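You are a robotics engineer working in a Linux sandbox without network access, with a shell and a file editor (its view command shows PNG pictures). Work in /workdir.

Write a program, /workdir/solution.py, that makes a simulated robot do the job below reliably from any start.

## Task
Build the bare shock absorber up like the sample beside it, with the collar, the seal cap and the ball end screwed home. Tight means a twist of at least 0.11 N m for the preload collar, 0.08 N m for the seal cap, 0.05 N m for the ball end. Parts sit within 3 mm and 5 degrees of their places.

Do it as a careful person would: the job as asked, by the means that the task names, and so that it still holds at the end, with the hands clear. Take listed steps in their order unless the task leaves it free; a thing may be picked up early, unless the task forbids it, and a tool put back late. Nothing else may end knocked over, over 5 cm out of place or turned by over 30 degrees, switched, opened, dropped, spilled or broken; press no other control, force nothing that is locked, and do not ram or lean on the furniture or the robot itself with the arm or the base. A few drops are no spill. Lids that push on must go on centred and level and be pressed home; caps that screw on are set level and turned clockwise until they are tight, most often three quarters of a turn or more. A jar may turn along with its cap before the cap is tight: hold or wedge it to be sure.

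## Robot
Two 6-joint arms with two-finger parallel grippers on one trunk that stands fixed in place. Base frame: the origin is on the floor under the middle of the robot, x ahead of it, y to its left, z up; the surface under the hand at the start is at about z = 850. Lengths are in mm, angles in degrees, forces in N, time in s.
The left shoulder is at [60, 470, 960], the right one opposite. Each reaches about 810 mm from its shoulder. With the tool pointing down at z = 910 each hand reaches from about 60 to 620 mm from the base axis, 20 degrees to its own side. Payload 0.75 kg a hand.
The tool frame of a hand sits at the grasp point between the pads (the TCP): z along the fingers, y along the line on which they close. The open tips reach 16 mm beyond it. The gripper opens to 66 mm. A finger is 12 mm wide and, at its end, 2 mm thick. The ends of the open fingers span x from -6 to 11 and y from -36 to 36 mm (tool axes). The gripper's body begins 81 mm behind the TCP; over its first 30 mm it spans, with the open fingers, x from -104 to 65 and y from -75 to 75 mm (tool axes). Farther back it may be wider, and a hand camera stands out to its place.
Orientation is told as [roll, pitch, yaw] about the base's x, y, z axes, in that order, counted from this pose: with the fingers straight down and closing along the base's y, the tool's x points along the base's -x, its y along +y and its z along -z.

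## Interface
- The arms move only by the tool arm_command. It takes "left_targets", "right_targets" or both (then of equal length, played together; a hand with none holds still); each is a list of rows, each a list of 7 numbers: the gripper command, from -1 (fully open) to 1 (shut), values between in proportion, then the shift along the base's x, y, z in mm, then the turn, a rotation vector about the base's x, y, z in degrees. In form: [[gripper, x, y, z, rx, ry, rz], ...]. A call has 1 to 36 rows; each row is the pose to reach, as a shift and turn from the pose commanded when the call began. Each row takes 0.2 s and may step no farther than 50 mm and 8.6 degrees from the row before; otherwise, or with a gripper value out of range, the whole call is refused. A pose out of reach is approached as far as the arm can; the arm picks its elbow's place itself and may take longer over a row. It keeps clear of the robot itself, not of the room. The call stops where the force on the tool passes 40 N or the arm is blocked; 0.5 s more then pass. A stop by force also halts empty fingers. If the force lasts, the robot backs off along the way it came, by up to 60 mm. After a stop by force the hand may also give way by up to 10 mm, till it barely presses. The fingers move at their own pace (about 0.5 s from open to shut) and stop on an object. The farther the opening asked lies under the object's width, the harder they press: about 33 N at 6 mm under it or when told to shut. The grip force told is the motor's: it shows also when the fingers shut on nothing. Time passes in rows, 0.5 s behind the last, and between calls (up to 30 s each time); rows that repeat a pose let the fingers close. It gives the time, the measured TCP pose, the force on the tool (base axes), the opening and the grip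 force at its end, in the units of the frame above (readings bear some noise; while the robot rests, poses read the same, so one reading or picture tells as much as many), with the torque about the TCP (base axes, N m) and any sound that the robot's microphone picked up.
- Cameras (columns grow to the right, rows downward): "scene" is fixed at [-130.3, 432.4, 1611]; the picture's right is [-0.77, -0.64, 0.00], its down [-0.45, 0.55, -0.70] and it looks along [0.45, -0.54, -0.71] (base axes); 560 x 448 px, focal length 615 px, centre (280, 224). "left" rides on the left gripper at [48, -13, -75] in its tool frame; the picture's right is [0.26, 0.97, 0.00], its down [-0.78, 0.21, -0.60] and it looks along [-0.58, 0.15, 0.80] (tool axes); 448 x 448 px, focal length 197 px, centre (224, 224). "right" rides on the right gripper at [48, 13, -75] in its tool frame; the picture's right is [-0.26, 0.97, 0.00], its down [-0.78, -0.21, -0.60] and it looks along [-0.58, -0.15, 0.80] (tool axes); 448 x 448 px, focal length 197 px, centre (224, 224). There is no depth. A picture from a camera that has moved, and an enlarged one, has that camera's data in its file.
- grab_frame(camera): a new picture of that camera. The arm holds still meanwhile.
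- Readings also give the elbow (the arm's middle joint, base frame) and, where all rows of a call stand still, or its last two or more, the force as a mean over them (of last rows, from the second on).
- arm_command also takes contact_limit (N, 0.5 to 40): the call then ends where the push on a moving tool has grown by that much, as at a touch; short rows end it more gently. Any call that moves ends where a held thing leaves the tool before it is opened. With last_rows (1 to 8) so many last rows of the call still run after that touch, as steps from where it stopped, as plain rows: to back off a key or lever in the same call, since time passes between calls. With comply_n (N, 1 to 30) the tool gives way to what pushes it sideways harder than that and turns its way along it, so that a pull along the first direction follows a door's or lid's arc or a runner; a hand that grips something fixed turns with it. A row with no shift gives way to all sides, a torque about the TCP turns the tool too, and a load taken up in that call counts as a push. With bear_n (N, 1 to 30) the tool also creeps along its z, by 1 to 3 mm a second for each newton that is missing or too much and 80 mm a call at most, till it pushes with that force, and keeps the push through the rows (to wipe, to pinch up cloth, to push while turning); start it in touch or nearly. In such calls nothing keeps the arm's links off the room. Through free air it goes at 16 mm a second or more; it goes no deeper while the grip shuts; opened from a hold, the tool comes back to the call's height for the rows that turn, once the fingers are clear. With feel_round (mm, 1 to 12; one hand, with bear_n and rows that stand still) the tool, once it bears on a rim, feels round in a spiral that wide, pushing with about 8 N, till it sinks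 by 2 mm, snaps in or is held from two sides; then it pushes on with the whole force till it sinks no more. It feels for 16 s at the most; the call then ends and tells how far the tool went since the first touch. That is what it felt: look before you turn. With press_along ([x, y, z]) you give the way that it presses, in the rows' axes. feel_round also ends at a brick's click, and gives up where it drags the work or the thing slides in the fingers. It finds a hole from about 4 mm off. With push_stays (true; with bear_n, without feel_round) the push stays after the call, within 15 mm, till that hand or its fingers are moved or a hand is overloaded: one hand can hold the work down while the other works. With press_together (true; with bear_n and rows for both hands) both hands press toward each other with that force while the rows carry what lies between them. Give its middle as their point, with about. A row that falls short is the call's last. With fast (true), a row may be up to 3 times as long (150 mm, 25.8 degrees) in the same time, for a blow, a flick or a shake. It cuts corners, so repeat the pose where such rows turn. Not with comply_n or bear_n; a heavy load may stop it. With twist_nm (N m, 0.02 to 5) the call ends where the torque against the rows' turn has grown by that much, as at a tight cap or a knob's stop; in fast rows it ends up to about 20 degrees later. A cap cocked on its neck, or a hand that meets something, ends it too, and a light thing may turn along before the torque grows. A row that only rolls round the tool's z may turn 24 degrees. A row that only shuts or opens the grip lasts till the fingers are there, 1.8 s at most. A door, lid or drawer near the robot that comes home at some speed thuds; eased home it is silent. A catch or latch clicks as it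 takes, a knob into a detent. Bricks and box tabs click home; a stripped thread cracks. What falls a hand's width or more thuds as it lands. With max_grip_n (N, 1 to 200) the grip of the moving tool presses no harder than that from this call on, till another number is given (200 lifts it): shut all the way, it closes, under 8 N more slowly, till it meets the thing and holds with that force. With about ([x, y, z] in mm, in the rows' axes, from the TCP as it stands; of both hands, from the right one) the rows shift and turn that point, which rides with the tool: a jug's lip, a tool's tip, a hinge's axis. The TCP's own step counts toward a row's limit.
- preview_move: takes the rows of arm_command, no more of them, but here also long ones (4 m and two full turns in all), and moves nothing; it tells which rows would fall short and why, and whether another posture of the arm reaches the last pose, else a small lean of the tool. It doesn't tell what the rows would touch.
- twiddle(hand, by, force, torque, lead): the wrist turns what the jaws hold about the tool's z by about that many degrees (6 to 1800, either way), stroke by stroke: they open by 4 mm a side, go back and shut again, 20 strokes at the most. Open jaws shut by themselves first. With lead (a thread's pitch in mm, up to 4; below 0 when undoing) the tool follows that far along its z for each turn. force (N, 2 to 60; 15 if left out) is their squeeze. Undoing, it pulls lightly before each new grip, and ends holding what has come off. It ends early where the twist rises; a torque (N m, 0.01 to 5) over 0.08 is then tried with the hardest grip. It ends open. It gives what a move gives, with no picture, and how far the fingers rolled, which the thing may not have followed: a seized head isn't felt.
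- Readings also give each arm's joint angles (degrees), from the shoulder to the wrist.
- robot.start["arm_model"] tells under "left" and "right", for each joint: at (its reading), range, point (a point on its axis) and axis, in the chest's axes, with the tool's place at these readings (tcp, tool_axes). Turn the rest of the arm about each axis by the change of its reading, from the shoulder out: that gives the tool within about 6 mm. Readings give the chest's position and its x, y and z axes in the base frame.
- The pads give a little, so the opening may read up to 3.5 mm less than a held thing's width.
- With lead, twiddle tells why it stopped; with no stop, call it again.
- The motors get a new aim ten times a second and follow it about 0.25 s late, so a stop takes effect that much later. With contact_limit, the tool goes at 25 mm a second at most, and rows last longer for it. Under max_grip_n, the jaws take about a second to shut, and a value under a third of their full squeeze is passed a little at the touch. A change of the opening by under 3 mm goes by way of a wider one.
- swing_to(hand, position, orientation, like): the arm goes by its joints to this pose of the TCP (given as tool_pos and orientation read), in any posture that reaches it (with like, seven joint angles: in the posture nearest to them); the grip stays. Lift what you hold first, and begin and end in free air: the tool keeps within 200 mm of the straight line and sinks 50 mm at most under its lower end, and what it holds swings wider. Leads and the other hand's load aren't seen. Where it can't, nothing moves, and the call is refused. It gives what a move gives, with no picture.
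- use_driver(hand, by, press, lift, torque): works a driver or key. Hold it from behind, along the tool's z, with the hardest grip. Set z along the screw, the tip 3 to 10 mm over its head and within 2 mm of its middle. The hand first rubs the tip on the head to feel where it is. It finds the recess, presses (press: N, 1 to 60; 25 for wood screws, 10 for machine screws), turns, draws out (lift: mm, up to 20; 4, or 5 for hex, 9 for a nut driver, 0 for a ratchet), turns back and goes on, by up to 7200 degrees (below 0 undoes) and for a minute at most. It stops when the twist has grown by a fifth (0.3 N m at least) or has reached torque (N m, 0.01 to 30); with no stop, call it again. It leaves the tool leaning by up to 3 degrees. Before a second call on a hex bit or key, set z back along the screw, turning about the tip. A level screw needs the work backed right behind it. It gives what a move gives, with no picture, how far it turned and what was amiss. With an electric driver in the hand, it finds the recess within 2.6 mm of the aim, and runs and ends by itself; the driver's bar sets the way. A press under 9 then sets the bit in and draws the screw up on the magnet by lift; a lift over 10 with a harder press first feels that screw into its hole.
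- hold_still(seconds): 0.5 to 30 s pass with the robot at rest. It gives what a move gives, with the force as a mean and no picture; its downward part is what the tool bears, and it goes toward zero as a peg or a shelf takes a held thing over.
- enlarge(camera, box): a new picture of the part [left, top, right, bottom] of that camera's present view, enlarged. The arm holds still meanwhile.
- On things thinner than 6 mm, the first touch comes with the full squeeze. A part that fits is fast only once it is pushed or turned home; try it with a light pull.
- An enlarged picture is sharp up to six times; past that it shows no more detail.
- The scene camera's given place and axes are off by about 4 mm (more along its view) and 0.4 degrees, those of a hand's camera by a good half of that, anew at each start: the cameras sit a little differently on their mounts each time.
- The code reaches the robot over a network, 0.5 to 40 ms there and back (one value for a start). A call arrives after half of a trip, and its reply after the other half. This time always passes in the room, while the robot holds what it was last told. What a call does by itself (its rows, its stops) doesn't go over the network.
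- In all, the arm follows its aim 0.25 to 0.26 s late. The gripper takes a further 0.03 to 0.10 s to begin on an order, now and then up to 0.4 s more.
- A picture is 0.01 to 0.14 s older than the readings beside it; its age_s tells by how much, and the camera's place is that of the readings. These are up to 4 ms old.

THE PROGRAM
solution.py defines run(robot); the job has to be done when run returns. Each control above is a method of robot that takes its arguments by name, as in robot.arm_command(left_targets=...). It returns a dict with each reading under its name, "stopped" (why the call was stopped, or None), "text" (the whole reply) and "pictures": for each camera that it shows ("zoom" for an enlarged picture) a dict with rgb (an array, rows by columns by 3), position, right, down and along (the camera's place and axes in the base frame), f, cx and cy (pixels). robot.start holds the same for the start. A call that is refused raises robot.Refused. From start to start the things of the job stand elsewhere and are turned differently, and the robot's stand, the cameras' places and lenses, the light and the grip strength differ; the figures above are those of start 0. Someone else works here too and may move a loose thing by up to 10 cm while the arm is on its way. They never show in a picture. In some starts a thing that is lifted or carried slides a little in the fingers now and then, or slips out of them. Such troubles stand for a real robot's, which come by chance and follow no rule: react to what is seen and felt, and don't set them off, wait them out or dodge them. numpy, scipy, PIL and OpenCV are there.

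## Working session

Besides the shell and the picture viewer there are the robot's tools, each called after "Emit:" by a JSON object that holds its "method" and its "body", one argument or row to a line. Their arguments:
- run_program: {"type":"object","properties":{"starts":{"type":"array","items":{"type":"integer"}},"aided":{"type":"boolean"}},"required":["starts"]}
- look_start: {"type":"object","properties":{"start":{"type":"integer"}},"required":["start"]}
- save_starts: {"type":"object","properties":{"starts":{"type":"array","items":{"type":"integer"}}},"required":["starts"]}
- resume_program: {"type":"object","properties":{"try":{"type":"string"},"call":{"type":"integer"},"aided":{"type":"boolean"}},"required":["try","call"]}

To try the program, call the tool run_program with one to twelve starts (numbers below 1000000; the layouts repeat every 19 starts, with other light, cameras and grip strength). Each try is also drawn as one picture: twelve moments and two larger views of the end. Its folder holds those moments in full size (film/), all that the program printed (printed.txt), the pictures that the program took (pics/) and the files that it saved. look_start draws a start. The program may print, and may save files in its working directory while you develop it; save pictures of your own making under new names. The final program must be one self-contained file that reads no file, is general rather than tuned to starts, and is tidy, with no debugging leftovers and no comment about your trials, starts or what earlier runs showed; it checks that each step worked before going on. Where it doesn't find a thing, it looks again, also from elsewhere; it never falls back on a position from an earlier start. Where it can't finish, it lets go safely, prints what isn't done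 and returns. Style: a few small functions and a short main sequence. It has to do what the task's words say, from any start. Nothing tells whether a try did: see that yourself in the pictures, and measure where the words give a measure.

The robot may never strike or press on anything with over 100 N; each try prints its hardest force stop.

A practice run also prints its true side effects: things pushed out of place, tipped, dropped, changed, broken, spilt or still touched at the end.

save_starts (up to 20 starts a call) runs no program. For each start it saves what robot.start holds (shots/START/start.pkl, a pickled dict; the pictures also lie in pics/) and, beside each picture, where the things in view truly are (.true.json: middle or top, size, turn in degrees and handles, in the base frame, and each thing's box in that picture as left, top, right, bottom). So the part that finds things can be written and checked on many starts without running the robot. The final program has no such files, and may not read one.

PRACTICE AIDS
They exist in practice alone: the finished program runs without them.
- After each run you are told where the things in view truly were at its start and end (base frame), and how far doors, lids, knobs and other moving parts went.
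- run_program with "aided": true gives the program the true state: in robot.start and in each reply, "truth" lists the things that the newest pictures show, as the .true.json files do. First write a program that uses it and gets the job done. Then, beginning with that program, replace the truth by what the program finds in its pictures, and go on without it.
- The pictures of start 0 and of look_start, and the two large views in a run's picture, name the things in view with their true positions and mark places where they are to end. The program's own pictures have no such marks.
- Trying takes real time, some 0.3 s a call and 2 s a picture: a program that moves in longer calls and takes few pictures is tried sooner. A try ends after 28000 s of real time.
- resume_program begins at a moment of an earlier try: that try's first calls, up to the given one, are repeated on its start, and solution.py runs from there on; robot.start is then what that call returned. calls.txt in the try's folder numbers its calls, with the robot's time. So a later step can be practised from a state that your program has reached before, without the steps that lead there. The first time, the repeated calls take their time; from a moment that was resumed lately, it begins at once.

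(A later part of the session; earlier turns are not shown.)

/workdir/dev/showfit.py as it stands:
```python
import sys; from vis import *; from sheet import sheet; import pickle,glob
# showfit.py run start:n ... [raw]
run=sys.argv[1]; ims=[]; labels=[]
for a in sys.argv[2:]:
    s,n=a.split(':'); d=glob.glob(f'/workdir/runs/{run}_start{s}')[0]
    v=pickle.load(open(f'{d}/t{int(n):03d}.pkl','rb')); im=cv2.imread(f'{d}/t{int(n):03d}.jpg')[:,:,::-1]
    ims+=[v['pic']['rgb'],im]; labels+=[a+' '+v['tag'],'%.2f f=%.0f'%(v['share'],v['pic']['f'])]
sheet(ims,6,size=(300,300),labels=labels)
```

```bash
cd /workdir && awk '/TAKE bump/{f=1} f' runs/024_start211/log.txt | cut -c1-260 | head -120
```

```text
 518.8 TAKE bump stop call 401
 518.8 GRASP bump stop left yaw -20 lean -0 direct True
 523.6   open 66 l tips [-102.16 -177.53  198.06] tilt 10.2 F [-3. 12. -6.] w 65.6 g 0.0
 523.6 SCAN left [259. -70. 850.]
 523.6    likely spring cup [(0.16, [347.0, 35.0]), (0.84, [184.0, -162.0])]
 523.6  [57] far spring cup share 0.93 off [-0.75  0.02  0.22 -0.01 -0.07 -0.  ] doubt [2.  2.  0.4 0.2 0.2 0.1]
 523.6     like 0.93 colour 0.85 ok [346.24  35.19 850.22] spin -0 true [347.0, 25.0, 856.0] yaw -132.0 tilt 0 age 0
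 523.6    likely ball end [(0.32, [226.0, -16.0]), (0.51, [191.0, -94.0])]
 523.6  [58] far ball end share 0.72 off [ 0.3   0.28 -0.01  0.07 -0.04 -4.14] doubt [ 2.   2.   0.4  0.2  0.2 10. ]
 523.6     like 0.86 colour 0.83 ok [226.04 -15.42 849.99] spin 36 true [227.0, -26.0, 864.0] yaw -144.0 tilt 0 age 0
 523.6    likely bump stop [(0.3, [257.0, -71.0])]
 523.6  [59] far bump stop share 0.49 off [ 0.28  0.8  -0.11  0.01 -0.04 -0.  ] doubt [2.  2.  0.4 0.2 0.2 0.1]
 523.6     like 0.73 colour 0.92 ok [257.27 -70.03 849.89] spin -0 true [258.0, -80.0, 855.0] yaw 163.0 tilt 0 age 0
 533.0  [60] table bump stop share 0.86 off [ 0.04 -0.52 -0.33 -0.03 -0.   -0.  ] doubt [3.  3.  1.5 0.2 0.2 0.1]
 533.0     like 0.87 colour 0.92 ok [257.31 -70.54 849.67] spin -0 true [258.0, -80.0, 855.0] yaw 163.0 tilt 0 age 0
 534.5   settled [ 0.19  0.51 -1.48]
 535.5   settled [ 0.56 -0.51  0.99]
 536.6   open 0 l tips [ -65.3  -213.69    0.91] tilt 0.2 F [  4. -13.   5.] w 13.3 g 32.9
 536.6 PUT ON bump stop call 413
 540.0  [61] stand share 0.82 off [-0.42  0.11  0.06  0.02  0.13  0.02] doubt [4.  4.  4.  0.8 0.8 0.8]
 540.0  [62] held bump stop share 0.38 off [ 2.55 -1.12  0.96  2.8   1.17 -0.  ] doubt [1.5  0.7  1.5  2.   2.   0.03]
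 540.0     like 0.55 colour 1.00 ok [ 328.3   136.88 1018.7 ] spin -50 true [328.0, 129.0, 1029.0] yaw 132.0 tilt 18 age 0
 540.0  [63] held bump stop share 0.34 off [ 1.58 -0.84  2.66  3.32  3.44  0.02] doubt [ 4.   1.   4.   4.  10.   0.1]
 540.0     like 0.54 colour 1.00 ok [ 327.89  137.79 1020.4 ] spin -50 true [328.0, 129.0, 1029.0] yaw 132.0 tilt 18 age 0
 540.0     grip [-0.16 -1.13 18.38] [ -1.18  -3.03 -57.21] l tips [  5.07  -2.22 168.97] tilt 0.4 F [ 6. -7.  1.] w 13.3 g 32.3 part [  4.31  -3.07 168.7 ]
 542.8  [64] held bump stop share 0.39 off [-0.2   0.03  0.29  0.46  0.21 -0.  ] doubt [1.5  0.7  1.5  2.   2.   0.03]
 542.8     like 0.53 colour 1.00 ok [325.45 140.05 992.72] spin -50 true [325.0, 133.0, 1002.0] yaw 132.0 tilt 16 age 0
 542.8  [65] held bump stop share 0.37 off [-1.03  0.41  2.77  2.55 -2.46 -0.01] doubt [ 4.   1.   4.   4.  10.   0.1]
 542.8     like 0.57 colour 0.96 ok [325.2  140.93 995.19] spin -50 true [325.0, 133.0, 1002.0] yaw 132.0 tilt 16 age 0
 542.8     grip [ 0.03 -1.11 18.08] [ -1.39  -3.5  -57.18] l tips [  2.33   0.79 142.64] tilt 3.3 F [ 6. -7.  1.] w 13.3 g 32.9 part [  1.46   0.1  142.72]
 549.1   settled [-0.07 -0.5  -0.14]
 551.0   touch to 123.8 l tips [  2.62  -0.29 124.47] tilt 3.9 F [ 1. -0.  3.] w 11.2 g 32.9 part [  1.75  -0.98 124.56]
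 552.7   touch to 112.7 l tips [  3.64  -1.44 117.98] tilt 4.1 F [ 2. -2. 11.] w 11.2 g 33.0 part [  2.77  -2.13 118.07]
 554.9   touch to 101.6 l tips [  3.57  -2.42 117.21] tilt 5.1 F [-1.  2. 18.] w 10.9 g 32.8 part [  2.7   -3.1  117.31]
 559.7   touch to 99.6 l tips [  3.3   -2.64 116.78] tilt 5.4 F [ 0.  0. 16.] w 10.5 g 33.0 part [  2.43  -3.32 116.87]
 565.0   touch to 97.6 l tips [  3.05  -2.86 116.69] tilt 5.4 F [-1. -1. 16.] w 10.5 g 33.1 part [  2.18  -3.54 116.78]
 565.0 TROUBLE in put_on : the bump stop does not go down
 566.0   open 0 l tips [  3.05  -2.86 116.69] tilt 5.4 F [-1.  0. 17.] w 10.5 g 32.9 part [  2.18  -3.54 116.78]
 566.0 PUT ON bump stop call 432
 567.7  [66] stand share 0.84 off [ 0.34 -0.2  -0.26 -0.02 -0.08  0.05] doubt [4.  4.  4.  0.8 0.8 0.8]
 567.7  [67] held bump stop share 0.13 off [ 0.59  0.69  0.72 -0.78 -0.18 -0.  ] doubt [1.5  0.7  1.5  2.   2.   0.03]
 567.7     like 0.14 colour 0.85 NO [ 326.75  139.26 1025.28] spin -50 true [327.0, 133.0, 1042.0] yaw 132.0 tilt 36 age 0
 567.7  [68] held bump stop share 0.17 off [ 2.18  1.19  3.7  -3.1  -0.38 -0.01] doubt [ 4.   1.   4.   4.  10.   0.1]
 567.7     like 0.16 colour 1.00 NO [ 328.15  138.4  1028.29] spin -50 true [327.0, 133.0, 1042.0] yaw 132.0 tilt 36 age 0
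 567.7 TROUBLE in see_held : the bump stop does not show between the fingers
 567.7 TROUBLE in put_on : the bump stop does not show between the fingers
 570.0   open 0 l tips [  2.85  -0.21 174.76] tilt 4.1 F [-4.  6. -3.] w 10.5 g 32.8 part [  1.98  -0.9  174.85]
 570.0 PUT ON bump stop call 437
 571.4  [69] stand share 0.84 off [-0.1   0.24  0.07  0.04  0.05  0.04] doubt [4.  4.  4.  0.8 0.8 0.8]
 571.4  [70] held bump stop share 0.12 off [ 0.49  0.65  0.84 -0.77 -0.12 -0.  ] doubt [1.5  0.7  1.5  2.   2.   0.03]
 571.4     like 0.13 colour 0.81 NO [ 324.81  140.82 1022.06] spin -50 true [326.0, 135.0, 1039.0] yaw 131.0 tilt 36 age 0
 571.4  [71] held bump stop share 0.12 off [-2.24  0.97  1.72 -2.88 -7.87  0.  ] doubt [ 4.   1.   4.   4.  10.   0.1]
 571.4     like 0.10 colour 0.73 NO [ 323.3   143.11 1022.95] spin -50 true [325.0, 135.0, 1039.0] yaw 131.0 tilt 36 age 0
 571.4 TROUBLE in see_held : the bump stop does not show between the fingers
 571.4 TROUBLE in put_on : the bump stop does not show between the fingers
 573.8   open 0 l tips [  0.67   1.55 170.63] tilt 3.7 F [ 2. -1.  2.] w 10.5 g 32.9 part [ -0.2    0.86 170.72]
 573.8 PUT DOWN bump stop
 579.8   settled [-0.28  0.27 -1.22]
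 583.5   settled [ 0.18  0.09 -1.24]
 584.6   open 26 l tips [-93.67   6.88   1.72] tilt 4.6 F [-2. -2. 10.] w 26.2 g 0.0 part [-94.54   6.19   1.81]
 584.6 TAKE bump stop call 449
 584.6 GRASP bump stop left yaw -50 lean -0 direct True
 588.9   open 66 l tips [-113.78    7.32  198.88] tilt 0.7 F [-2.  5. -3.] w 65.6 g 0.1
 588.9 SCAN left [234. 150. 850.]
 588.9    likely shock spring [(0.76, [360.0, 250.0]), (0.76, [357.0, 251.0])]
 588.9    likely spring cup [(0.8, [189.0, 57.0]), (0.84, [189.0, 266.0])]
 588.9    likely ball end [(0.57, [373.0, 267.0]), (0.58, [373.0, 267.0])]
 588.9  [72] far ball end share 0.40 off [ 3.76  2.53 -0.12 -0.04 -0.03 35.09] doubt [ 2.   2.   0.4  0.2  0.2 10. ]
 588.9     like 0.34 colour 0.50 NO [368.61 266.09 849.88] spin -165 true [227.0, -26.0, 864.0] yaw -144.0 tilt 0 age 0
 588.9  [73] far ball end share 0.39 off [-0.03 -1.76 -0.03 -0.08 -0.03  5.72] doubt [ 2.   2.   0.4  0.2  0.2 10. ]
 588.9     like 0.38 colour 0.50 NO [372.98 265.42 849.97] spin 6 true [227.0, -26.0, 864.0] yaw -144.0 tilt 0 age 0
 588.9    likely bump stop [(0.62, [393.0, 267.0]), (0.7, [231.0, 141.0])]
 588.9 GRASP bump stop left yaw -50 lean -0 direct True
 599.6   open 66 l tips [-150.65   12.53  199.58] tilt 0.5 F [ 4. -6.  2.] w 65.6 g 0.1
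 599.6 SCAN left [234. 150. 850.]
 599.6    likely spring cup [(0.82, [185.0, 51.0]), (0.86, [186.0, 244.0])]
 599.6    likely ball end [(0.66, [373.0, 89.0]), (0.7, [373.0, 90.0])]
 599.6    likely bump stop [(0.65, [230.0, 141.0])]
 599.6 GRASP bump stop left yaw -50 lean -0 direct True
 610.2   open 66 l tips [-90.42  10.06 199.91] tilt 0.3 F [-3.  5. -4.] w 65.6 g 0.1
 610.2 SCAN left [234. 150. 850.]
 610.2    likely spring cup [(0.85, [188.0, 20.0]), (0.86, [191.0, 234.0])]
 610.2    likely ball end [(0.51, [179.0, 15.0]), (0.52, [178.0, 24.0])]
 610.2  [74] far ball end share 0.26 off [ 0.16 -1.03  0.03  0.01  0.    0.3 ] doubt [ 2.   2.   0.4  0.2  0.2 10. ]
 610.2     like 0.23 colour 1.00 NO [179.17  14.15 850.03] spin 0 true [227.0, -26.0, 864.0] yaw -144.0 tilt 0 age 0
 610.2  [75] far ball end share 0.19 off [-1.43 -0.48  0.03  0.02 -0.    1.44] doubt [ 2.   2.   0.4  0.2  0.2 10. ]
 610.2     like 0.30 colour 1.00 NO [178.23  22.68 850.03] spin 81 true [227.0, -26.0, 864.0] yaw -144.0 tilt 0 age 0
 610.2    likely bump stop [(0.57, [230.0, 141.0])]
 610.2  [76] far bump stop share 0.21 off [-1.31 -0.4  -0.   -0.01  0.01 -0.  ] doubt [2.  2.  0.4 0.2 0.2 0.1]
 610.2     like 0.26 colour 1.00 NO [228.7  140.77 850.  ] spin -0 true [230.0, 131.0, 856.0] yaw 161.0 tilt 90 age 0
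 610.2 GRASP bump stop left yaw -50 lean -0 direct True
 621.4   open 66 l tips [-159.61   11.58  199.64] tilt 0.2 F [ 3. -6.  2.] w 65.6 g 0.1
 621.4 SCAN left [234. 150. 850.]
 621.4    likely spring cup [(0.88, [186.0, 83.0]), (0.92, [186.0, 256.0])]
 621.4    likely ball end [(0.67, [367.0, 140.0]), (0.68, [179.0, 77.0])]
 621.4    likely bump stop [(0.7, [230.0, 140.0])]
 621.4 GRASP bump stop left yaw -50 lean -0 direct True
 630.4   open 66 l tips [-114.09    9.9   200.14] tilt 0.2 F [-3.  6. -3.] w 65.6 g 0.1
 630.4 SCAN left [234. 150. 850.]
 630.4    likely spring cup [(0.79, [189.0, 39.0]), (0.84, [189.0, 219.0])]
 630.4    likely ball end [(0.58, [181.0, 34.0]), (0.59, [194.0, 35.0])]
 630.4  [77] far ball end share 0.38 off [-0.45  5.5   0.01  0.01 -0.15 -1.12] doubt [ 2.   2.   0.4  0.2  0.2 10. ]
 630.4     like 0.39 colour 1.00 NO [180.56  39.68 850.01] spin -1 true [227.0, -26.0, 864.0] yaw -144.0 tilt 0 age 0
 630.4  [78] far ball end share 0.39 off [-1.26  0.11  0.01  0.01  0.    3.73] doubt [ 2.   2.   0.4  0.2  0.2 10. ]
 630.4     like 0.42 colour 0.58 NO [194.11  33.92 850.01] spin 104 true [227.0, -26.0, 864.0] yaw -144.0 tilt 0 age 0
 630.4    likely bump stop [(0.64, [230.0, 142.0])]
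 630.4 TROUBLE in take : the bump stop is no longer where it was
 630.4 INSPECT bump stop
 640.4   open 66 l tips [-59.42   0.26 171.75] tilt 0.1 F [-3.  4. -1.] w 65.6 g 0.0
 640.4  [79] stand share 0.80 off [ 0.35  0.08  0.11 -0.07 -0.07  0.06] doubt [4.  4.  4.  0.8 0.8 0.8]
 640.4  [80] mounted bump stop share 0.13 off [-0.04 -0.07 -3.11  0.08 -0.07  0.  ] doubt [0.2 0.2 2.  0.5 0.5 0.1]
 640.4     like 0.20 colour 0.00 NO [323.94 139.87 938.89] spin -0 true [230.0, 131.0, 856.0] yaw 161.0 tilt 90 age 0
 640.4 GAP bump stop None true [230.0, 131.0, 856.0] yaw 161.0 tilt 90 age 0
 644.7 SCAN left [335. 470. 850.]
 648.0 SCAN left [254. 180. 850.]
 648.0    likely bump stop [(0.73, [226.0, 143.0])]
 650.4 SCAN left [254.   0. 850.]
 650.4    likely bump stop [(0.61, [231.0, 144.0])]
 654.0 SCAN left [255. 360. 850.]
 659.9 SCAN right [ 253. -180.  850.]
```

```bash
cd /workdir && awk '/TAKE bump/{f=1} f' runs/024_start309/log.txt | cut -c1-260 | head -130
```

```text
 602.9 TAKE bump stop call 432
 602.9 GRASP bump stop left yaw -180 lean 24 direct True
 606.9   open 66 l tips [-82.08 106.26 198.89] tilt 0.4 F [ 6. -8.  4.] w 65.8 g 0.2
 606.9 SCAN left [375. 135. 850.]
 606.9    likely shock spring [(0.69, [465.0, 116.0]), (0.72, [465.0, 116.0])]
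 606.9    likely ball end [(0.39, [452.0, -33.0]), (0.68, [477.0, 104.0])]
 606.9  [58] far ball end share 0.00 off [ 0. -0.  0.  0. -0. -0.] doubt [ 2.   2.   0.4  0.2  0.2 10. ]
 606.9     like 0.00 colour 1.00 NO [452.5  -32.93 850.  ] spin 40 true [349.0, 15.0, 864.0] yaw -39.0 tilt 0 age 0
 606.9    likely bump stop [(0.26, [376.0, 135.0]), (0.85, [485.0, 111.0])]
 606.9  [59] far bump stop share 0.43 off [-0.04 -0.4  -0.07  0.01 -0.02 -0.  ] doubt [2.  2.  0.4 0.2 0.2 0.1]
 606.9     like 0.74 colour 0.88 ok [376.46 134.67 849.93] spin -0 true [370.0, 137.0, 855.0] yaw 58.0 tilt 0 age 0
 606.9    likely spring cup [(0.83, [296.0, 81.0]), (0.86, [296.0, 136.0])]
 619.6  [60] table bump stop share 0.93 off [-0.07 -0.59 -1.03 -0.04  0.03 -0.  ] doubt [3.  3.  1.5 0.2 0.2 0.1]
 619.6     like 0.85 colour 1.00 ok [376.39 134.08 848.97] spin -0 true [370.0, 137.0, 855.0] yaw 58.0 tilt 0 age 0
 623.3   settled [0.64 0.57 1.43]
 625.2   settled [-0.19 -1.81 -0.34]
 626.3   open 0 l tips [-54.81 112.34   2.03] tilt 24.3 F [-1.  0. 11.] w 12.8 g 27.9
 626.3 PUT ON bump stop call 446
 629.1  [61] stand share 0.64 off [ 0.87 -0.26  0.7   0.03 -0.07  0.08] doubt [4.  4.  4.  0.8 0.8 0.8]
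 629.1  [62] held bump stop share 0.26 off [ 1.56  0.12 -0.08  0.69  0.26 -0.  ] doubt [1.5  0.7  1.5  2.   2.   0.03]
 629.1     like 0.56 colour 0.88 ok [ 429.91   29.32 1019.57] spin -170 true [423.0, 32.0, 1035.0] yaw 53.0 tilt 13 age 0
 629.1  [63] held bump stop share 0.45 off [ 2.07 -0.44  5.18  3.09 -4.19 -0.01] doubt [ 4.   1.   4.   4.  10.   0.1]
 629.1     like 0.74 colour 1.00 ok [ 429.22   29.92 1024.8 ] spin -170 true [423.0, 32.0, 1035.0] yaw 53.0 tilt 13 age 0
 629.1     grip [-0.9  -0.43 15.39] [ 27.27  -2.96 -50.31] l tips [  0.18   2.33 172.74] tilt 25.1 F [-7. 12. -5.] w 12.6 g 28.0 part [ -1.84   2.46 174.8 ]
 631.7  [64] held bump stop share 0.48 off [ 0.12 -0.22  0.51  0.47 -0.2   0.  ] doubt [1.5  0.7  1.5  2.   2.   0.03]
 631.7     like 0.75 colour 1.00 ok [430.64  26.92 989.95] spin -170 true [425.0, 28.0, 999.0] yaw 53.0 tilt 8 age 0
 631.7  [65] held bump stop share 0.73 off [ 0.07 -0.01  4.02  1.88  0.45  0.  ] doubt [ 4.   1.   4.   4.  10.   0.1]
 631.7     like 0.82 colour 1.00 ok [430.73  26.7  993.45] spin -170 true [425.0, 28.0, 999.0] yaw 53.0 tilt 8 age 0
 631.7     grip [ 0.95 -0.65 11.83] [ 26.82  -4.83 -50.41] l tips [  1.84  -0.68 137.45] tilt 28.6 F [0. 2. 2.] w 12.6 g 28.2 part [ -0.33  -0.76 143.45]
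 637.0   settled [-0.36  0.19  0.44]
 638.9   touch to 123.8 l tips [  1.65   1.71 117.04] tilt 28.5 F [  8. -15.   2.] w 12.4 g 27.9 part [ -0.47   1.47 123.05]
 640.7   touch to 112.7 l tips [  2.14   1.16 109.44] tilt 28.6 F [ 2. -2.  3.] w 12.3 g 27.9 part [  0.01   0.92 115.44]
 642.6   touch to 101.6 l tips [ 1.76  1.32 97.49] tilt 28.5 F [ 2. -4.  2.] w 12.3 g 27.8 part [ -0.35   1.08 103.5 ]
 644.6   touch to 90.5 l tips [ 2.49  1.23 93.19] tilt 29.1 F [ 2. -5. 10.] w 12.3 g 28.1 part [ 0.31  1.01 99.18]
 648.8   touch to 88.5 l tips [ 2.5   1.12 93.3 ] tilt 29.0 F [ 3. -8.  7.] w 12.2 g 28.0 part [ 0.32  0.93 99.29]
 653.8   touch to 86.5 l tips [ 2.58  1.08 93.16] tilt 29.2 F [ 3. -9.  8.] w 12.2 g 28.0 part [ 0.36  0.93 99.14]
 653.8 TROUBLE in put_on : the bump stop does not go down
 654.7   open 0 l tips [ 2.6   1.09 93.18] tilt 29.3 F [ 4. -8.  7.] w 12.2 g 28.5 part [ 0.37  0.93 99.15]
 654.7 PUT ON bump stop call 465
 656.5  [66] stand share 0.55 off [ 0.23 -0.01  0.24  0.03 -0.06 -0.06] doubt [4.  4.  4.  0.8 0.8 0.8]
 656.5  [67] held bump stop share 0.80 off [-0.09  0.79  0.24 -0.94  0.2   0.  ] doubt [1.5  0.7  1.5  2.   2.   0.03]
 656.5     like 0.88 colour 1.00 ok [ 431.15   28.45 1026.8 ] spin -169 true [425.0, 31.0, 1032.0] yaw 54.0 tilt 2 age 0
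 656.5  [68] held bump stop share 0.86 off [ 0.19  0.99 -0.04  0.08 -1.3   0.  ] doubt [ 4.   1.   4.   4.  10.   0.1]
 656.5     like 0.88 colour 1.00 ok [ 430.92   28.19 1026.52] spin -169 true [425.0, 31.0, 1033.0] yaw 54.0 tilt 2 age 0
 656.5     grip [ 1.17  0.12 11.6 ] [ 26.67  -3.89 -50.56] l tips [  2.23   1.68 170.58] tilt 29.9 F [  8. -14.   3.] w 12.2 g 27.8 part [  0.09   0.99 176.8 ]
 659.7  [69] held bump stop share 0.86 off [-0.02  0.01  0.07  0.09  0.09 -0.  ] doubt [1.5  0.7  1.5  2.   2.   0.03]
 659.7     like 0.91 colour 1.00 ok [428.59  28.27 993.87] spin -170 true [423.0, 30.0, 1000.0] yaw 54.0 tilt 1 age 0
 659.7  [70] held bump stop share 0.83 off [0.01 0.07 0.   0.35 0.01 0.  ] doubt [ 4.   1.   4.   4.  10.   0.1]
 659.7     like 0.91 colour 1.00 ok [428.58  28.21 993.8 ] spin -170 true [423.0, 30.0, 999.0] yaw 54.0 tilt 1 age 0
 659.7     grip [ 1.22  0.13 11.54] [ 26.59  -3.98 -50.6 ] l tips [ -0.58   1.72 137.54] tilt 28.4 F [-2.  5. -1.] w 12.2 g 28.7 part [ -2.47   0.81 143.87]
 668.9   settled [-0.18 -0.04  1.61]
 670.9   touch to 123.8 l tips [  2.59   0.71 125.9 ] tilt 28.2 F [ 2. -6. 10.] w 12.2 g 28.0 part [  0.7   -0.14 132.24]
 675.0   touch to 121.8 l tips [  1.91   1.09 110.92] tilt 27.6 F [ 1. -8.  2.] w 12.2 g 27.8 part [  0.12   0.16 117.28]
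 676.2   touch to 112.7 l tips [  1.83   0.94 103.53] tilt 27.7 F [ 5. -8.  4.] w 12.2 g 28.0 part [  0.02   0.02 109.88]
 677.7   touch to 101.6 l tips [ 1.74  0.91 93.44] tilt 27.8 F [ 4. -9.  4.] w 12.2 g 28.1 part [-0.09  0.01 99.79]
 679.3   touch to 90.5 l tips [ 2.09  0.63 93.06] tilt 28.5 F [-2. -0. 13.] w 12.2 g 27.9 part [ 0.18 -0.25 99.4 ]
 683.5   touch to 88.5 l tips [ 2.31  0.69 93.07] tilt 28.4 F [-2. -3. 11.] w 12.2 g 28.4 part [ 0.39 -0.15 99.41]
 688.5   touch to 86.5 l tips [ 2.39  0.72 93.14] tilt 28.7 F [ 1. -6. 12.] w 12.2 g 28.0 part [ 0.44 -0.11 99.47]
 688.5 TROUBLE in put_on : the bump stop does not go down
 689.4   open 0 l tips [ 2.39  0.72 93.14] tilt 28.7 F [-0. -4. 11.] w 12.2 g 28.0 part [ 0.43 -0.1  99.47]
 689.4 PUT ON bump stop call 489
 691.1  [71] stand share 0.59 off [ 0.13 -0.21  0.14 -0.02  0.16  0.03] doubt [4.  4.  4.  0.8 0.8 0.8]
 691.1  [72] held bump stop share 0.82 off [ 0.34  0.2  -0.41  0.49 -0.15 -0.  ] doubt [1.5  0.7  1.5  2.   2.   0.03]
 691.1     like 0.89 colour 1.00 ok [ 432.49   25.36 1025.8 ] spin -170 true [427.0, 28.0, 1032.0] yaw 53.0 tilt 1 age 0
 691.1  [73] held bump stop share 0.81 off [ 0.37  0.26 -0.39  0.83 -0.25  0.  ] doubt [ 4.   1.   4.   4.  10.   0.1]
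 691.1     like 0.87 colour 1.00 ok [ 432.47   25.3  1025.83] spin -170 true [427.0, 28.0, 1032.0] yaw 53.0 tilt 1 age 0
 691.1     grip [ 0.73  0.35 11.73] [ 26.71  -4.47 -50.5 ] l tips [  3.71  -1.13 169.89] tilt 28.7 F [-7. 11. -6.] w 12.2 g 28.1 part [  1.43  -2.1  175.8 ]
 694.2  [74] held bump stop share 0.92 off [-0.13 -0.03  0.2  -0.12  0.67  0.  ] doubt [1.5  0.7  1.5  2.   2.   0.03]
 694.2     like 0.90 colour 1.00 ok [432.61  27.14 985.64] spin -170 true [427.0, 29.0, 991.0] yaw 53.0 tilt 2 age 0
 694.2  [75] held bump stop share 0.92 off [-0.23 -0.08  0.37 -0.34  1.27  0.  ] doubt [ 4.   1.   4.   4.  10.   0.1]
 694.2     like 0.81 colour 1.00 ok [432.7   27.21 985.81] spin -170 true [427.0, 29.0, 991.0] yaw 53.0 tilt 2 age 0
 694.2     grip [ 0.93  0.3  11.62] [ 26.12  -4.35 -50.82] l tips [  3.58   0.87 129.53] tilt 28.3 F [ 1. -2.  2.] w 12.2 g 28.4 part [  1.55  -0.32 135.64]
 702.3   settled [ 0.04  0.49 -0.95]
 704.5   touch to 123.8 l tips [  2.47   0.91 125.9 ] tilt 28.0 F [ 3. -8.  9.] w 12.2 g 27.9 part [  0.44  -0.2  132.03]
 708.6   touch to 121.8 l tips [  1.56   1.43 111.63] tilt 27.4 F [ 2. -5. -0.] w 12.2 g 28.4 part [ -0.38   0.26 117.78]
 710.0   touch to 112.7 l tips [  1.95   1.73 105.54] tilt 27.5 F [  5. -10.   4.] w 12.2 g 27.5 part [  0.01   0.56 111.68]
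 711.7   touch to 101.6 l tips [ 1.93  1.54 95.3 ] tilt 27.4 F [ 2. -6.  2.] w 12.2 g 28.0 part [ -0.01   0.39 101.45]
 713.4   touch to 90.5 l tips [ 2.03  1.1  93.18] tilt 27.7 F [ 0. -6. 10.] w 12.2 g 27.6 part [ 0.04 -0.02 99.32]
 717.6   touch to 88.5 l tips [ 2.11  0.97 93.14] tilt 28.0 F [-4.  1.  6.] w 12.2 g 28.3 part [ 0.08 -0.14 99.27]
 722.6   touch to 86.5 l tips [ 2.27  0.83 93.08] tilt 28.2 F [-0. -4. 11.] w 12.2 g 28.1 part [ 0.21 -0.24 99.21]
 722.6 TROUBLE in put_on : the bump stop does not go down
 723.5   open 0 l tips [ 2.27  0.83 93.08] tilt 28.2 F [-1. -4. 12.] w 12.2 g 28.4 part [ 0.21 -0.24 99.21]
 723.5 PUT DOWN bump stop
 737.2   settled [-0.39 -0.29 -2.01]
 741.0    call 520 arm_command stopped: stopped in row 2 (left hand): the force on the tool passed its limit at 43 N (the readings are from after the stop); the commanded pose is now the measured one ['stops so far: 1, the hardest at 43 N', 'stopped in row 2 (
 741.0 TROUBLE in play : the left arm was stopped: stopped in row 2 (left hand): the force on the tool passed its limit at 43 N (the readings are from after the stop); the commanded pose is now the measured one
 741.0 TROUBLE in settle : the left arm was stopped: stopped in row 2 (left hand): the force on the tool passed its limit at 43 N (the readings are from after the stop); the commanded pose is now the measured one
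 741.0 TROUBLE in settle : the left arm was stopped: stopped in row 2 (left hand): the force on the tool passed its limit at 43 N (the readings are from after the stop); the commanded pose is now the measured one
 741.0 TROUBLE in put_down : the left arm was stopped: stopped in row 2 (left hand): the force on the tool passed its limit at 43 N (the readings are from after the stop); the commanded pose is now the measured one
 742.0    call 521 arm_command stopped: None ['stops so far: 1, the hardest at 43 N']
 742.0   open 0 l tips [-46.25 189.78   1.59] tilt 27.1 F [-6.  4. -0.] w 12.2 g 27.1 part [-44.35 190.97   7.75]
 742.0 PUT ON bump stop call 521
 746.4    call 522 arm_command stopped: None ['stops so far: 1, the hardest at 43 N']
 750.5    call 523 arm_command stopped: None ['stops so far: 1, the hardest at 43 N']
 750.5 TROUBLE in play : the left arm was stopped: it fell short
 750.5 TROUBLE in move : the left arm was stopped: it fell short
 750.5 TROUBLE in put_on : the left arm was stopped: it fell short
 751.5    call 524 arm_command stopped: None ['stops so far: 1, the hardest at 43 N']
 751.5   open 0 l tips [  5.96 -13.44 154.96] tilt 28.7 F [-5.  9. -2.] w 12.2 g 28.4 part [  3.81 -14.41 161.07]
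 751.5 PUT ON bump stop call 524
 752.8    call 525 arm_command stopped: None ['stops so far: 1, the hardest at 43 N']
 752.8  [76] stand share 0.58 off [-0.03  0.3   0.    0.03 -0.11  0.12] doubt [4.  4.  4.  0.8 0.8 0.8]
 752.8  [77] held bump stop share 0.68 off [ 1.74  0.28  0.16 -1.01  0.56  0.  ] doubt [1.5  0.7  1.5  2.   2.   0.03]
 752.8     like 0.80 colour 1.00 ok [ 427.12   11.79 1008.41] spin -172 true [420.0, 15.0, 1013.0] yaw 53.0 tilt 2 age 0
 752.8  [78] held bump stop share 0.89 off [ 2.12 -0.23 -0.18 -3.88 -1.38 -0.  ] doubt [ 4.   1.   4.   4.  10.   0.1]
 752.8     like 0.94 colour 0.96 ok [ 426.7    12.23 1008.03] spin -172 true [420.0, 15.0, 1013.0] yaw 53.0 tilt 2 age 0
 752.8     grip [-1.04  0.09 10.83] [ 27.41  -0.47 -50.32] l tips [  0.09 -14.36 152.24] tilt 29.9 F [  7. -14.   2.] w 12.2 g 27.6 part [ -4.36 -15.23 158.03]
 755.5    call 529 arm_command stopped: None ['stops so far: 1, the hardest at 43 N']
 755.5  [79] held bump stop share 0.92 off [ 0.   -0.   -0.   -0.08 -0.04 -0.  ] doubt [1.5  0.7  1.5  2.   2.   0.03]
 755.5     like 0.92 colour 0.96 ok [431.1   27.21 990.12] spin -170 true [425.0, 30.0, 996.0] yaw 56.0 tilt 0 age 0
 755.5  [80] held bump stop share 0.93 off [ 0.   -0.    0.   -0.04 -0.03 -0.  ] doubt [ 4.   1.   4.   4.  10.   0.1]
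 755.5     like 0.92 colour 0.96 ok [431.1   27.21 990.13] spin -170 true [425.0, 30.0, 996.0] yaw 56.0 tilt 0 age 0
 755.5     grip [-1.05  0.08 10.83] [ 27.44  -0.39 -50.3 ] l tips [  4.36   0.65 134.24] tilt 28.7 F [  7. -13.   3.] w 12.2 g 28.1 part [  0.04  -0.25 140.12]
 757.1    call 532 arm_command stopped: None ['stops so far: 1, the hardest at 43 N']
 758.1    call 533 arm_command stopped: None ['stops so far: 1, the hardest at 43 N']
 759.0    call 534 arm_command stopped: None ['stops so far: 1, the hardest at 43 N']
 759.9    call 535 arm_command stopped: None ['stops so far: 1, the hardest at 43 N']
 760.9    call 536 arm_command stopped: None ['stops so far: 1, the hardest at 43 N']
 761.8    call 537 arm_command stopped: None ['stops so far: 1, the hardest at 43 N']
 762.7    call 538 arm_command stopped: None ['stops so far: 1, the hardest at 43 N']
 763.7    call 539 arm_command stopped: None ['stops so far: 1, the hardest at 43 N']
 763.7   settled [-0.34  0.03  0.26]
 765.6    call 540 arm_command stopped: None ['stops so far: 1, the hardest at 43 N']
 765.6   touch to 123.8 l tips [  3.88   1.44 114.92] tilt 28.7 F [  6. -11.   3.] w 12.2 g 27.5 part [ -0.45   0.54 120.79]
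 767.1    call 541 arm_command stopped: None ['stops so far: 1, the hardest at 43 N']
 767.1   touch to 112.7 l tips [  3.71   1.26 108.38] tilt 28.6 F [ 4. -6.  3.] w 12.2 g 27.3 part [ -0.59   0.38 114.27]
 769.1    call 542 arm_command stopped: None ['stops so far: 1, the hardest at 43 N']
 769.1   touch to 101.6 l tips [ 3.46  1.27 98.85] tilt 28.5 F [ 5. -7.  3.] w 12.2 g 28.3 part [ -0.85   0.4  104.74]
 771.0    call 543 arm_command stopped: None ['stops so far: 1, the hardest at 43 N']
 771.0   touch to 90.5 l tips [ 3.9   1.27 93.1 ] tilt 28.8 F [ 3. -8.  8.] w 12.2 g 27.6 part [-0.44  0.43 98.97]
```

```bash
cd /workdir/dev && cat slides.py; for s in ../runs/02[124]_start*; do echo -n "$(basename $s) "; awk '/TAKE bump/{f=1} f&&/open 0/&&!g{print;g=1} f&&/table bump/{getline; print $7,$8,$9,$10} f&&g&&/ grip /{print; exit}' $s/log.txt | tr '\n' ' ' | sed 's/  */ /g' | cut -c1-230; echo; done
```

```text
import re,glob,sys,numpy as np
np.set_printoptions(precision=1,suppress=True,linewidth=250)
num=lambda s:np.array([float(x) for x in s.split()])
for d in sorted(sum((glob.glob(f'/workdir/runs/{p}') for p in sys.argv[1:]),[])):
    try: L=open(d+'/log.txt').read().split('\n')
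    except: continue
    out=[];prev=None;name='';n=0;lean=0;spin=None
    for l in L:
        if ' TAKE ' in l: name=l.split('TAKE ')[1].split(' call')[0]; prev=None; n+=1
        if ' GRASP ' in l: lean=float(l.split('lean ')[1].split()[0])
        m=re.search(r'grip \[(.*?)\] \[(.*?)\]',l)
        if m:
            g=np.r_[num(m[1]),num(m[2])[:2]]
            if prev is None:
                if abs(g[3]-57.3*np.sin(np.radians(lean)))>3 or abs(g[0]-lean*.05)>2: out.append(f'{name[-6:]} first {g} lean {lean:.0f}')
            elif abs(g-prev)[[0,2]].max()>.8 or abs(g-prev)[3]>2: out.append(f'{name[-6:]} change {g-prev}')
            prev=g
        if 'left the tool' in l and 'call' in l: out.append('LEFT '+name)
    print(d[-12:],n,'; '.join(out))
021_start207 
022_start210 [256.6 -7.68 849.97] spin 466.3 open 0 l tips [ -64.06 -142.52 1.96] tilt 0.3 F [ 2. -3. 3.] w 13.0 g 20.5 469.3 grip [ 0.57 0.08 19.45] [ -0.14 -0.08 -57.3 ] l tips [ -1.59 -1.98 167.5 ] tilt 0.1 F [ 5. -6. 1.] w 13.0 g 21.0 part

022_start211 [256.51 -71.23 849.8 ] 573.3 open 0 l tips [ -67.34 -209.88 1.49] tilt 1.0 F [-1. 4. -1.] w 12.2 g 33.0 576.9 grip [-0.08 0.11 18.37] [ -0.48 0.93 -57.29] l tips [ -0.3 0.57 178.39] tilt 1.1 F [ 5. -8. 2.] w 12.2 g 33.6 part [ -0.

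022_start212 [ 290.81 -103.29 850.05] 512.5 open 0 l tips [ -32.91 -234.85 5.2 ] tilt 16.4 F [1. 0. 1.] w 12.5 g 33.1 515.9 grip [ 3.78 0.13 19.9 ] [-15.87 0.95 -55.05] l tips [ 1.23 -4.86 178.1 ] tilt 16.6 F [ 4. -6. 2.] w 12.5 g 33.0 part [ 

022_start213 [396.78 90.67 849.88] spin 507.8 open 0 l tips [ 78.35 -44.63 3.1 ] tilt 0.3 F [-5. 6. 0.] w 11.9 g 33.0 510.6 grip [-0.8 0.06 20.27] [ 0.24 0.14 -57.3 ] l tips [ -0.27 -0.95 173.18] tilt 0.6 F [ 7. -6. 2.] w 11.9 g 32.7 part [ 0.

022_start214 [365.97 133.65 850.09] spin 604.6 open 0 l tips [-50.98 109.46 3.74] tilt 16.0 F [ 1. -1. 1.] w 12.8 g 33.3 609.8 grip [ 3.21 0.01 19.2 ] [-15.57 -2.38 -55.09] l tips [ 1.47 -2.97 175.68] tilt 16.1 F [-9. 9. -5.] w 12.8 g 33.0 par

022_start215 [438.66 124.69 849.7 ] 575.3 open 0 l tips [ 97.94 -18.41 1.52] tilt 7.7 F [-3. 2. 2.] w 13.3 g 19.9 [333.19 -5.46 849.75] spin 635.3 grip [-2.4 0.32 19.01] [ 0.73 1.44 -57.28] l tips [ -1.65 1.98 172.84] tilt 0.7 F [ 6. -8. 2.] w

022_start216 [ 464.44 -213.9 849.97] 570.4 open 0 r tips [ 92.18 -100.48 1.96] tilt 8.5 F [-2. -2. 1.] w 12.1 g 32.4 576.9 grip [ 0.9 -0.19 18.37] [ 8.64 -1.7 -56.62] r tips [ 0.9 -0.7 169.47] tilt 9.1 F [ -8. -10. -4.] w 12.1 g 31.1 part [ 0.

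022_start217 [233.53 173.39 849.5 ] 563.6 open 0 l tips [-94.53 145.43 2.49] tilt 0.2 F [-3. 2. 0.] w 12.8 g 30.1 566.6 grip [-0.46 0.12 19.69] [ 0.39 -2.23 -57.26] l tips [ -0.8 -2.75 171.63] tilt 0.5 F [-7. 11. -6.] w 12.8 g 29.9 part [ -0.4

022_start218 [395.84 297.83 849.52] spin 475.5 open 0 l tips [ 20.03 204.4 1.73] tilt 0.6 F [-2. 2. 0.] w 12.7 g 33.5 480.3 grip [ 0.33 0.15 18.88] [ -0.13 -1.97 -57.27] l tips [ -1.09 1.64 171.2 ] tilt 0.8 F [-7. 8. -4.] w 12.7 g 32.8 part [ 

022_start219 
022_start223 
022_start226 [312.62 -16.59 849.69] spin 613.3 open 0 r tips [-70.71 1.35 3.15] tilt 8.3 F [1. 4. 2.] w 12.9 g 32.8 618.7 grip [ 2.6 -0.06 19.41] [ -8.89 3.85 -56.48] r tips [ 2.75 0.19 165.44] tilt 7.4 F [ 7. 11. 3.] w 12.9 g 33.4 part [ 1.23

024_start211 [257.31 -70.54 849.67] spin 536.6 open 0 l tips [ -65.3 -213.69 0.91] tilt 0.2 F [ 4. -13. 5.] w 13.3 g 32.9 540.0 grip [-0.16 -1.13 18.38] [ -1.18 -3.03 -57.21] l tips [ 5.07 -2.22 168.97] tilt 0.4 F [ 6. -7. 1.] w 13.3 g 32.3 pa

024_start216 [ 464.9 -213.76 850.21] 624.6 open 0 r tips [ 90.8 -97.83 2.29] tilt 8.1 F [-0. 0. 5.] w 12.3 g 32.0 631.0 grip [ 2.74 -0.16 18.8 ] [ 8.6 -0.12 -56.65] r tips [ 3.98 3.03 173.61] tilt 8.0 F [ -8. -10. -5.] w 12.1 g 31.9 part [ 2.3

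024_start219 [331.13 -79.25 849.09] spin 461.2 open 0 l tips [ -43.46 -159.26 3.32] tilt 8.2 F [-0. 4. 0.] w 12.5 g 32.3 464.2 grip [ 4.23 -0.02 20.08] [ -8.12 2.71 -56.66] l tips [ 5.45 -3.68 171.56] tilt 7.4 F [ 7. -10. 2.] w 12.5 g 32.0 par

024_start223 [317.58 35.44 849.72] spin 582.3 open 0 r tips [-51.19 63.76 2.2 ] tilt 7.9 F [1. 5. 9.] w 12.7 g 33.3 587.3 grip [ 2.43 -0.57 16.92] [ -7.93 9.02 -56.03] r tips [ 3.79 3.71 164.87] tilt 7.5 F [4. 6. 3.] w 12.7 g 33.6 part [ 2.99 

024_start302 [291.02 -30.91 848.88] spin 632.2 open 0 r tips [-74.68 4.52 0.55] tilt 8.0 F [0. 2. 7.] w 13.3 g 20.0 640.8 grip [ 2.39 -0.41 16.41] [ 7.88 4. -56.61] r tips [ 2.13 -0.87 174.47] tilt 9.9 F [4. 8. 5.] w 13.1 g 20.1 part [ 0.34 0.

024_start305 [263.94 -15.88 849.42] spin 510.0 open 0 l tips [ -62.2 -144.35 1.02] tilt 0.3 F [ 1. -2. 5.] w 13.0 g 26.5 513.0 grip [ 3.03 0.13 17.58] [ -0.16 1.18 -57.29] l tips [ 1.36 -2.69 175.91] tilt 0.5 F [ 5. -7. 2.] w 13.0 g 26.0 part 

024_start309 [376.39 134.08 848.97] spin 626.3 open 0 l tips [-54.81 112.34 2.03] tilt 24.3 F [-1. 0. 11.] w 12.8 g 27.9 629.1 grip [-0.9 -0.43 15.39] [ 27.27 -2.96 -50.31] l tips [ 0.18 2.33 172.74] tilt 25.1 F [-7. 12. -5.] w 12.6 g 28.0 par

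024_start311 [ 467.42 -220.77 850.02] 540.4 open 0 r tips [ 91.78 -99.79 1.41] tilt 8.2 F [-1. 1. 4.] w 12.4 g 30.7 546.9 grip [ 2.63 -0.28 17.77] [ 7.84 2.75 -56.69] r tips [ 4.45 1.47 170.78] tilt 8.0 F [ -7. -10. -5.] w 12.4 g 30.9 part [ 3

024_start314 [328.35 -78.53 848.65] spin 495.6 open 0 l tips [ -48.65 -151.05 0.32] tilt 7.7 F [-4. 9. 0.] w 12.5 g 32.9 502.6 grip [ 2.28 0.33 18.5 ] [ 7.61 -2.75 -56.73] l tips [ 3.33 -5.77 172.78] tilt 3.2 F [-2. 1. -1.] w 12.1 g 32.9 part 

024_start318 [322.13 41.26 849.92] spin 596.7 open 0 r tips [-50.94 63.16 2.48] tilt 8.2 F [ 5. 11. 8.] w 12.1 g 33.5 601.2 grip [ 3.23 -0.09 17.82] [ -8.61 -0.5 -56.65] r tips [ 5.04 4.04 170.69] tilt 8.3 F [-6. -7. -3.] w 12.1 g 32.6 part [ 

024_start320 [295.11 74.11 849.99] spin 658.7 open 0 r tips [-82.2 94.67 2.22] tilt 8.0 F [-1. -0. -1.] w 12.4 g 24.6 661.5 grip [ 3.4 -0.03 17.66] [ -7.73 -2. -56.74] r tips [ 7.33 3.53 170.74] tilt 7.9 F [-2. -2. -2.] w 12.4 g 24.2 part [ 5.

024_start321 [301.58 -16.33 849.18] spin 604.0 open 0 r tips [-74.94 4.73 1.17] tilt 8.1 F [-2. -4. 0.] w 12.7 g 32.8 607.1 grip [ 3.21 0.08 18.63] [ 7.89 1.63 -56.73] r tips [ -0.4 1.01 170.89] tilt 9.7 F [ -7. -14. -6.] w 12.7 g 32.5 part [ 
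```

```bash
cd /workdir/dev && python showfit.py 024 211:60 211:62 211:64 211:67 309:60 309:63 309:65 309:69 2>&1 | tail -3
```

```text
(no output)
```

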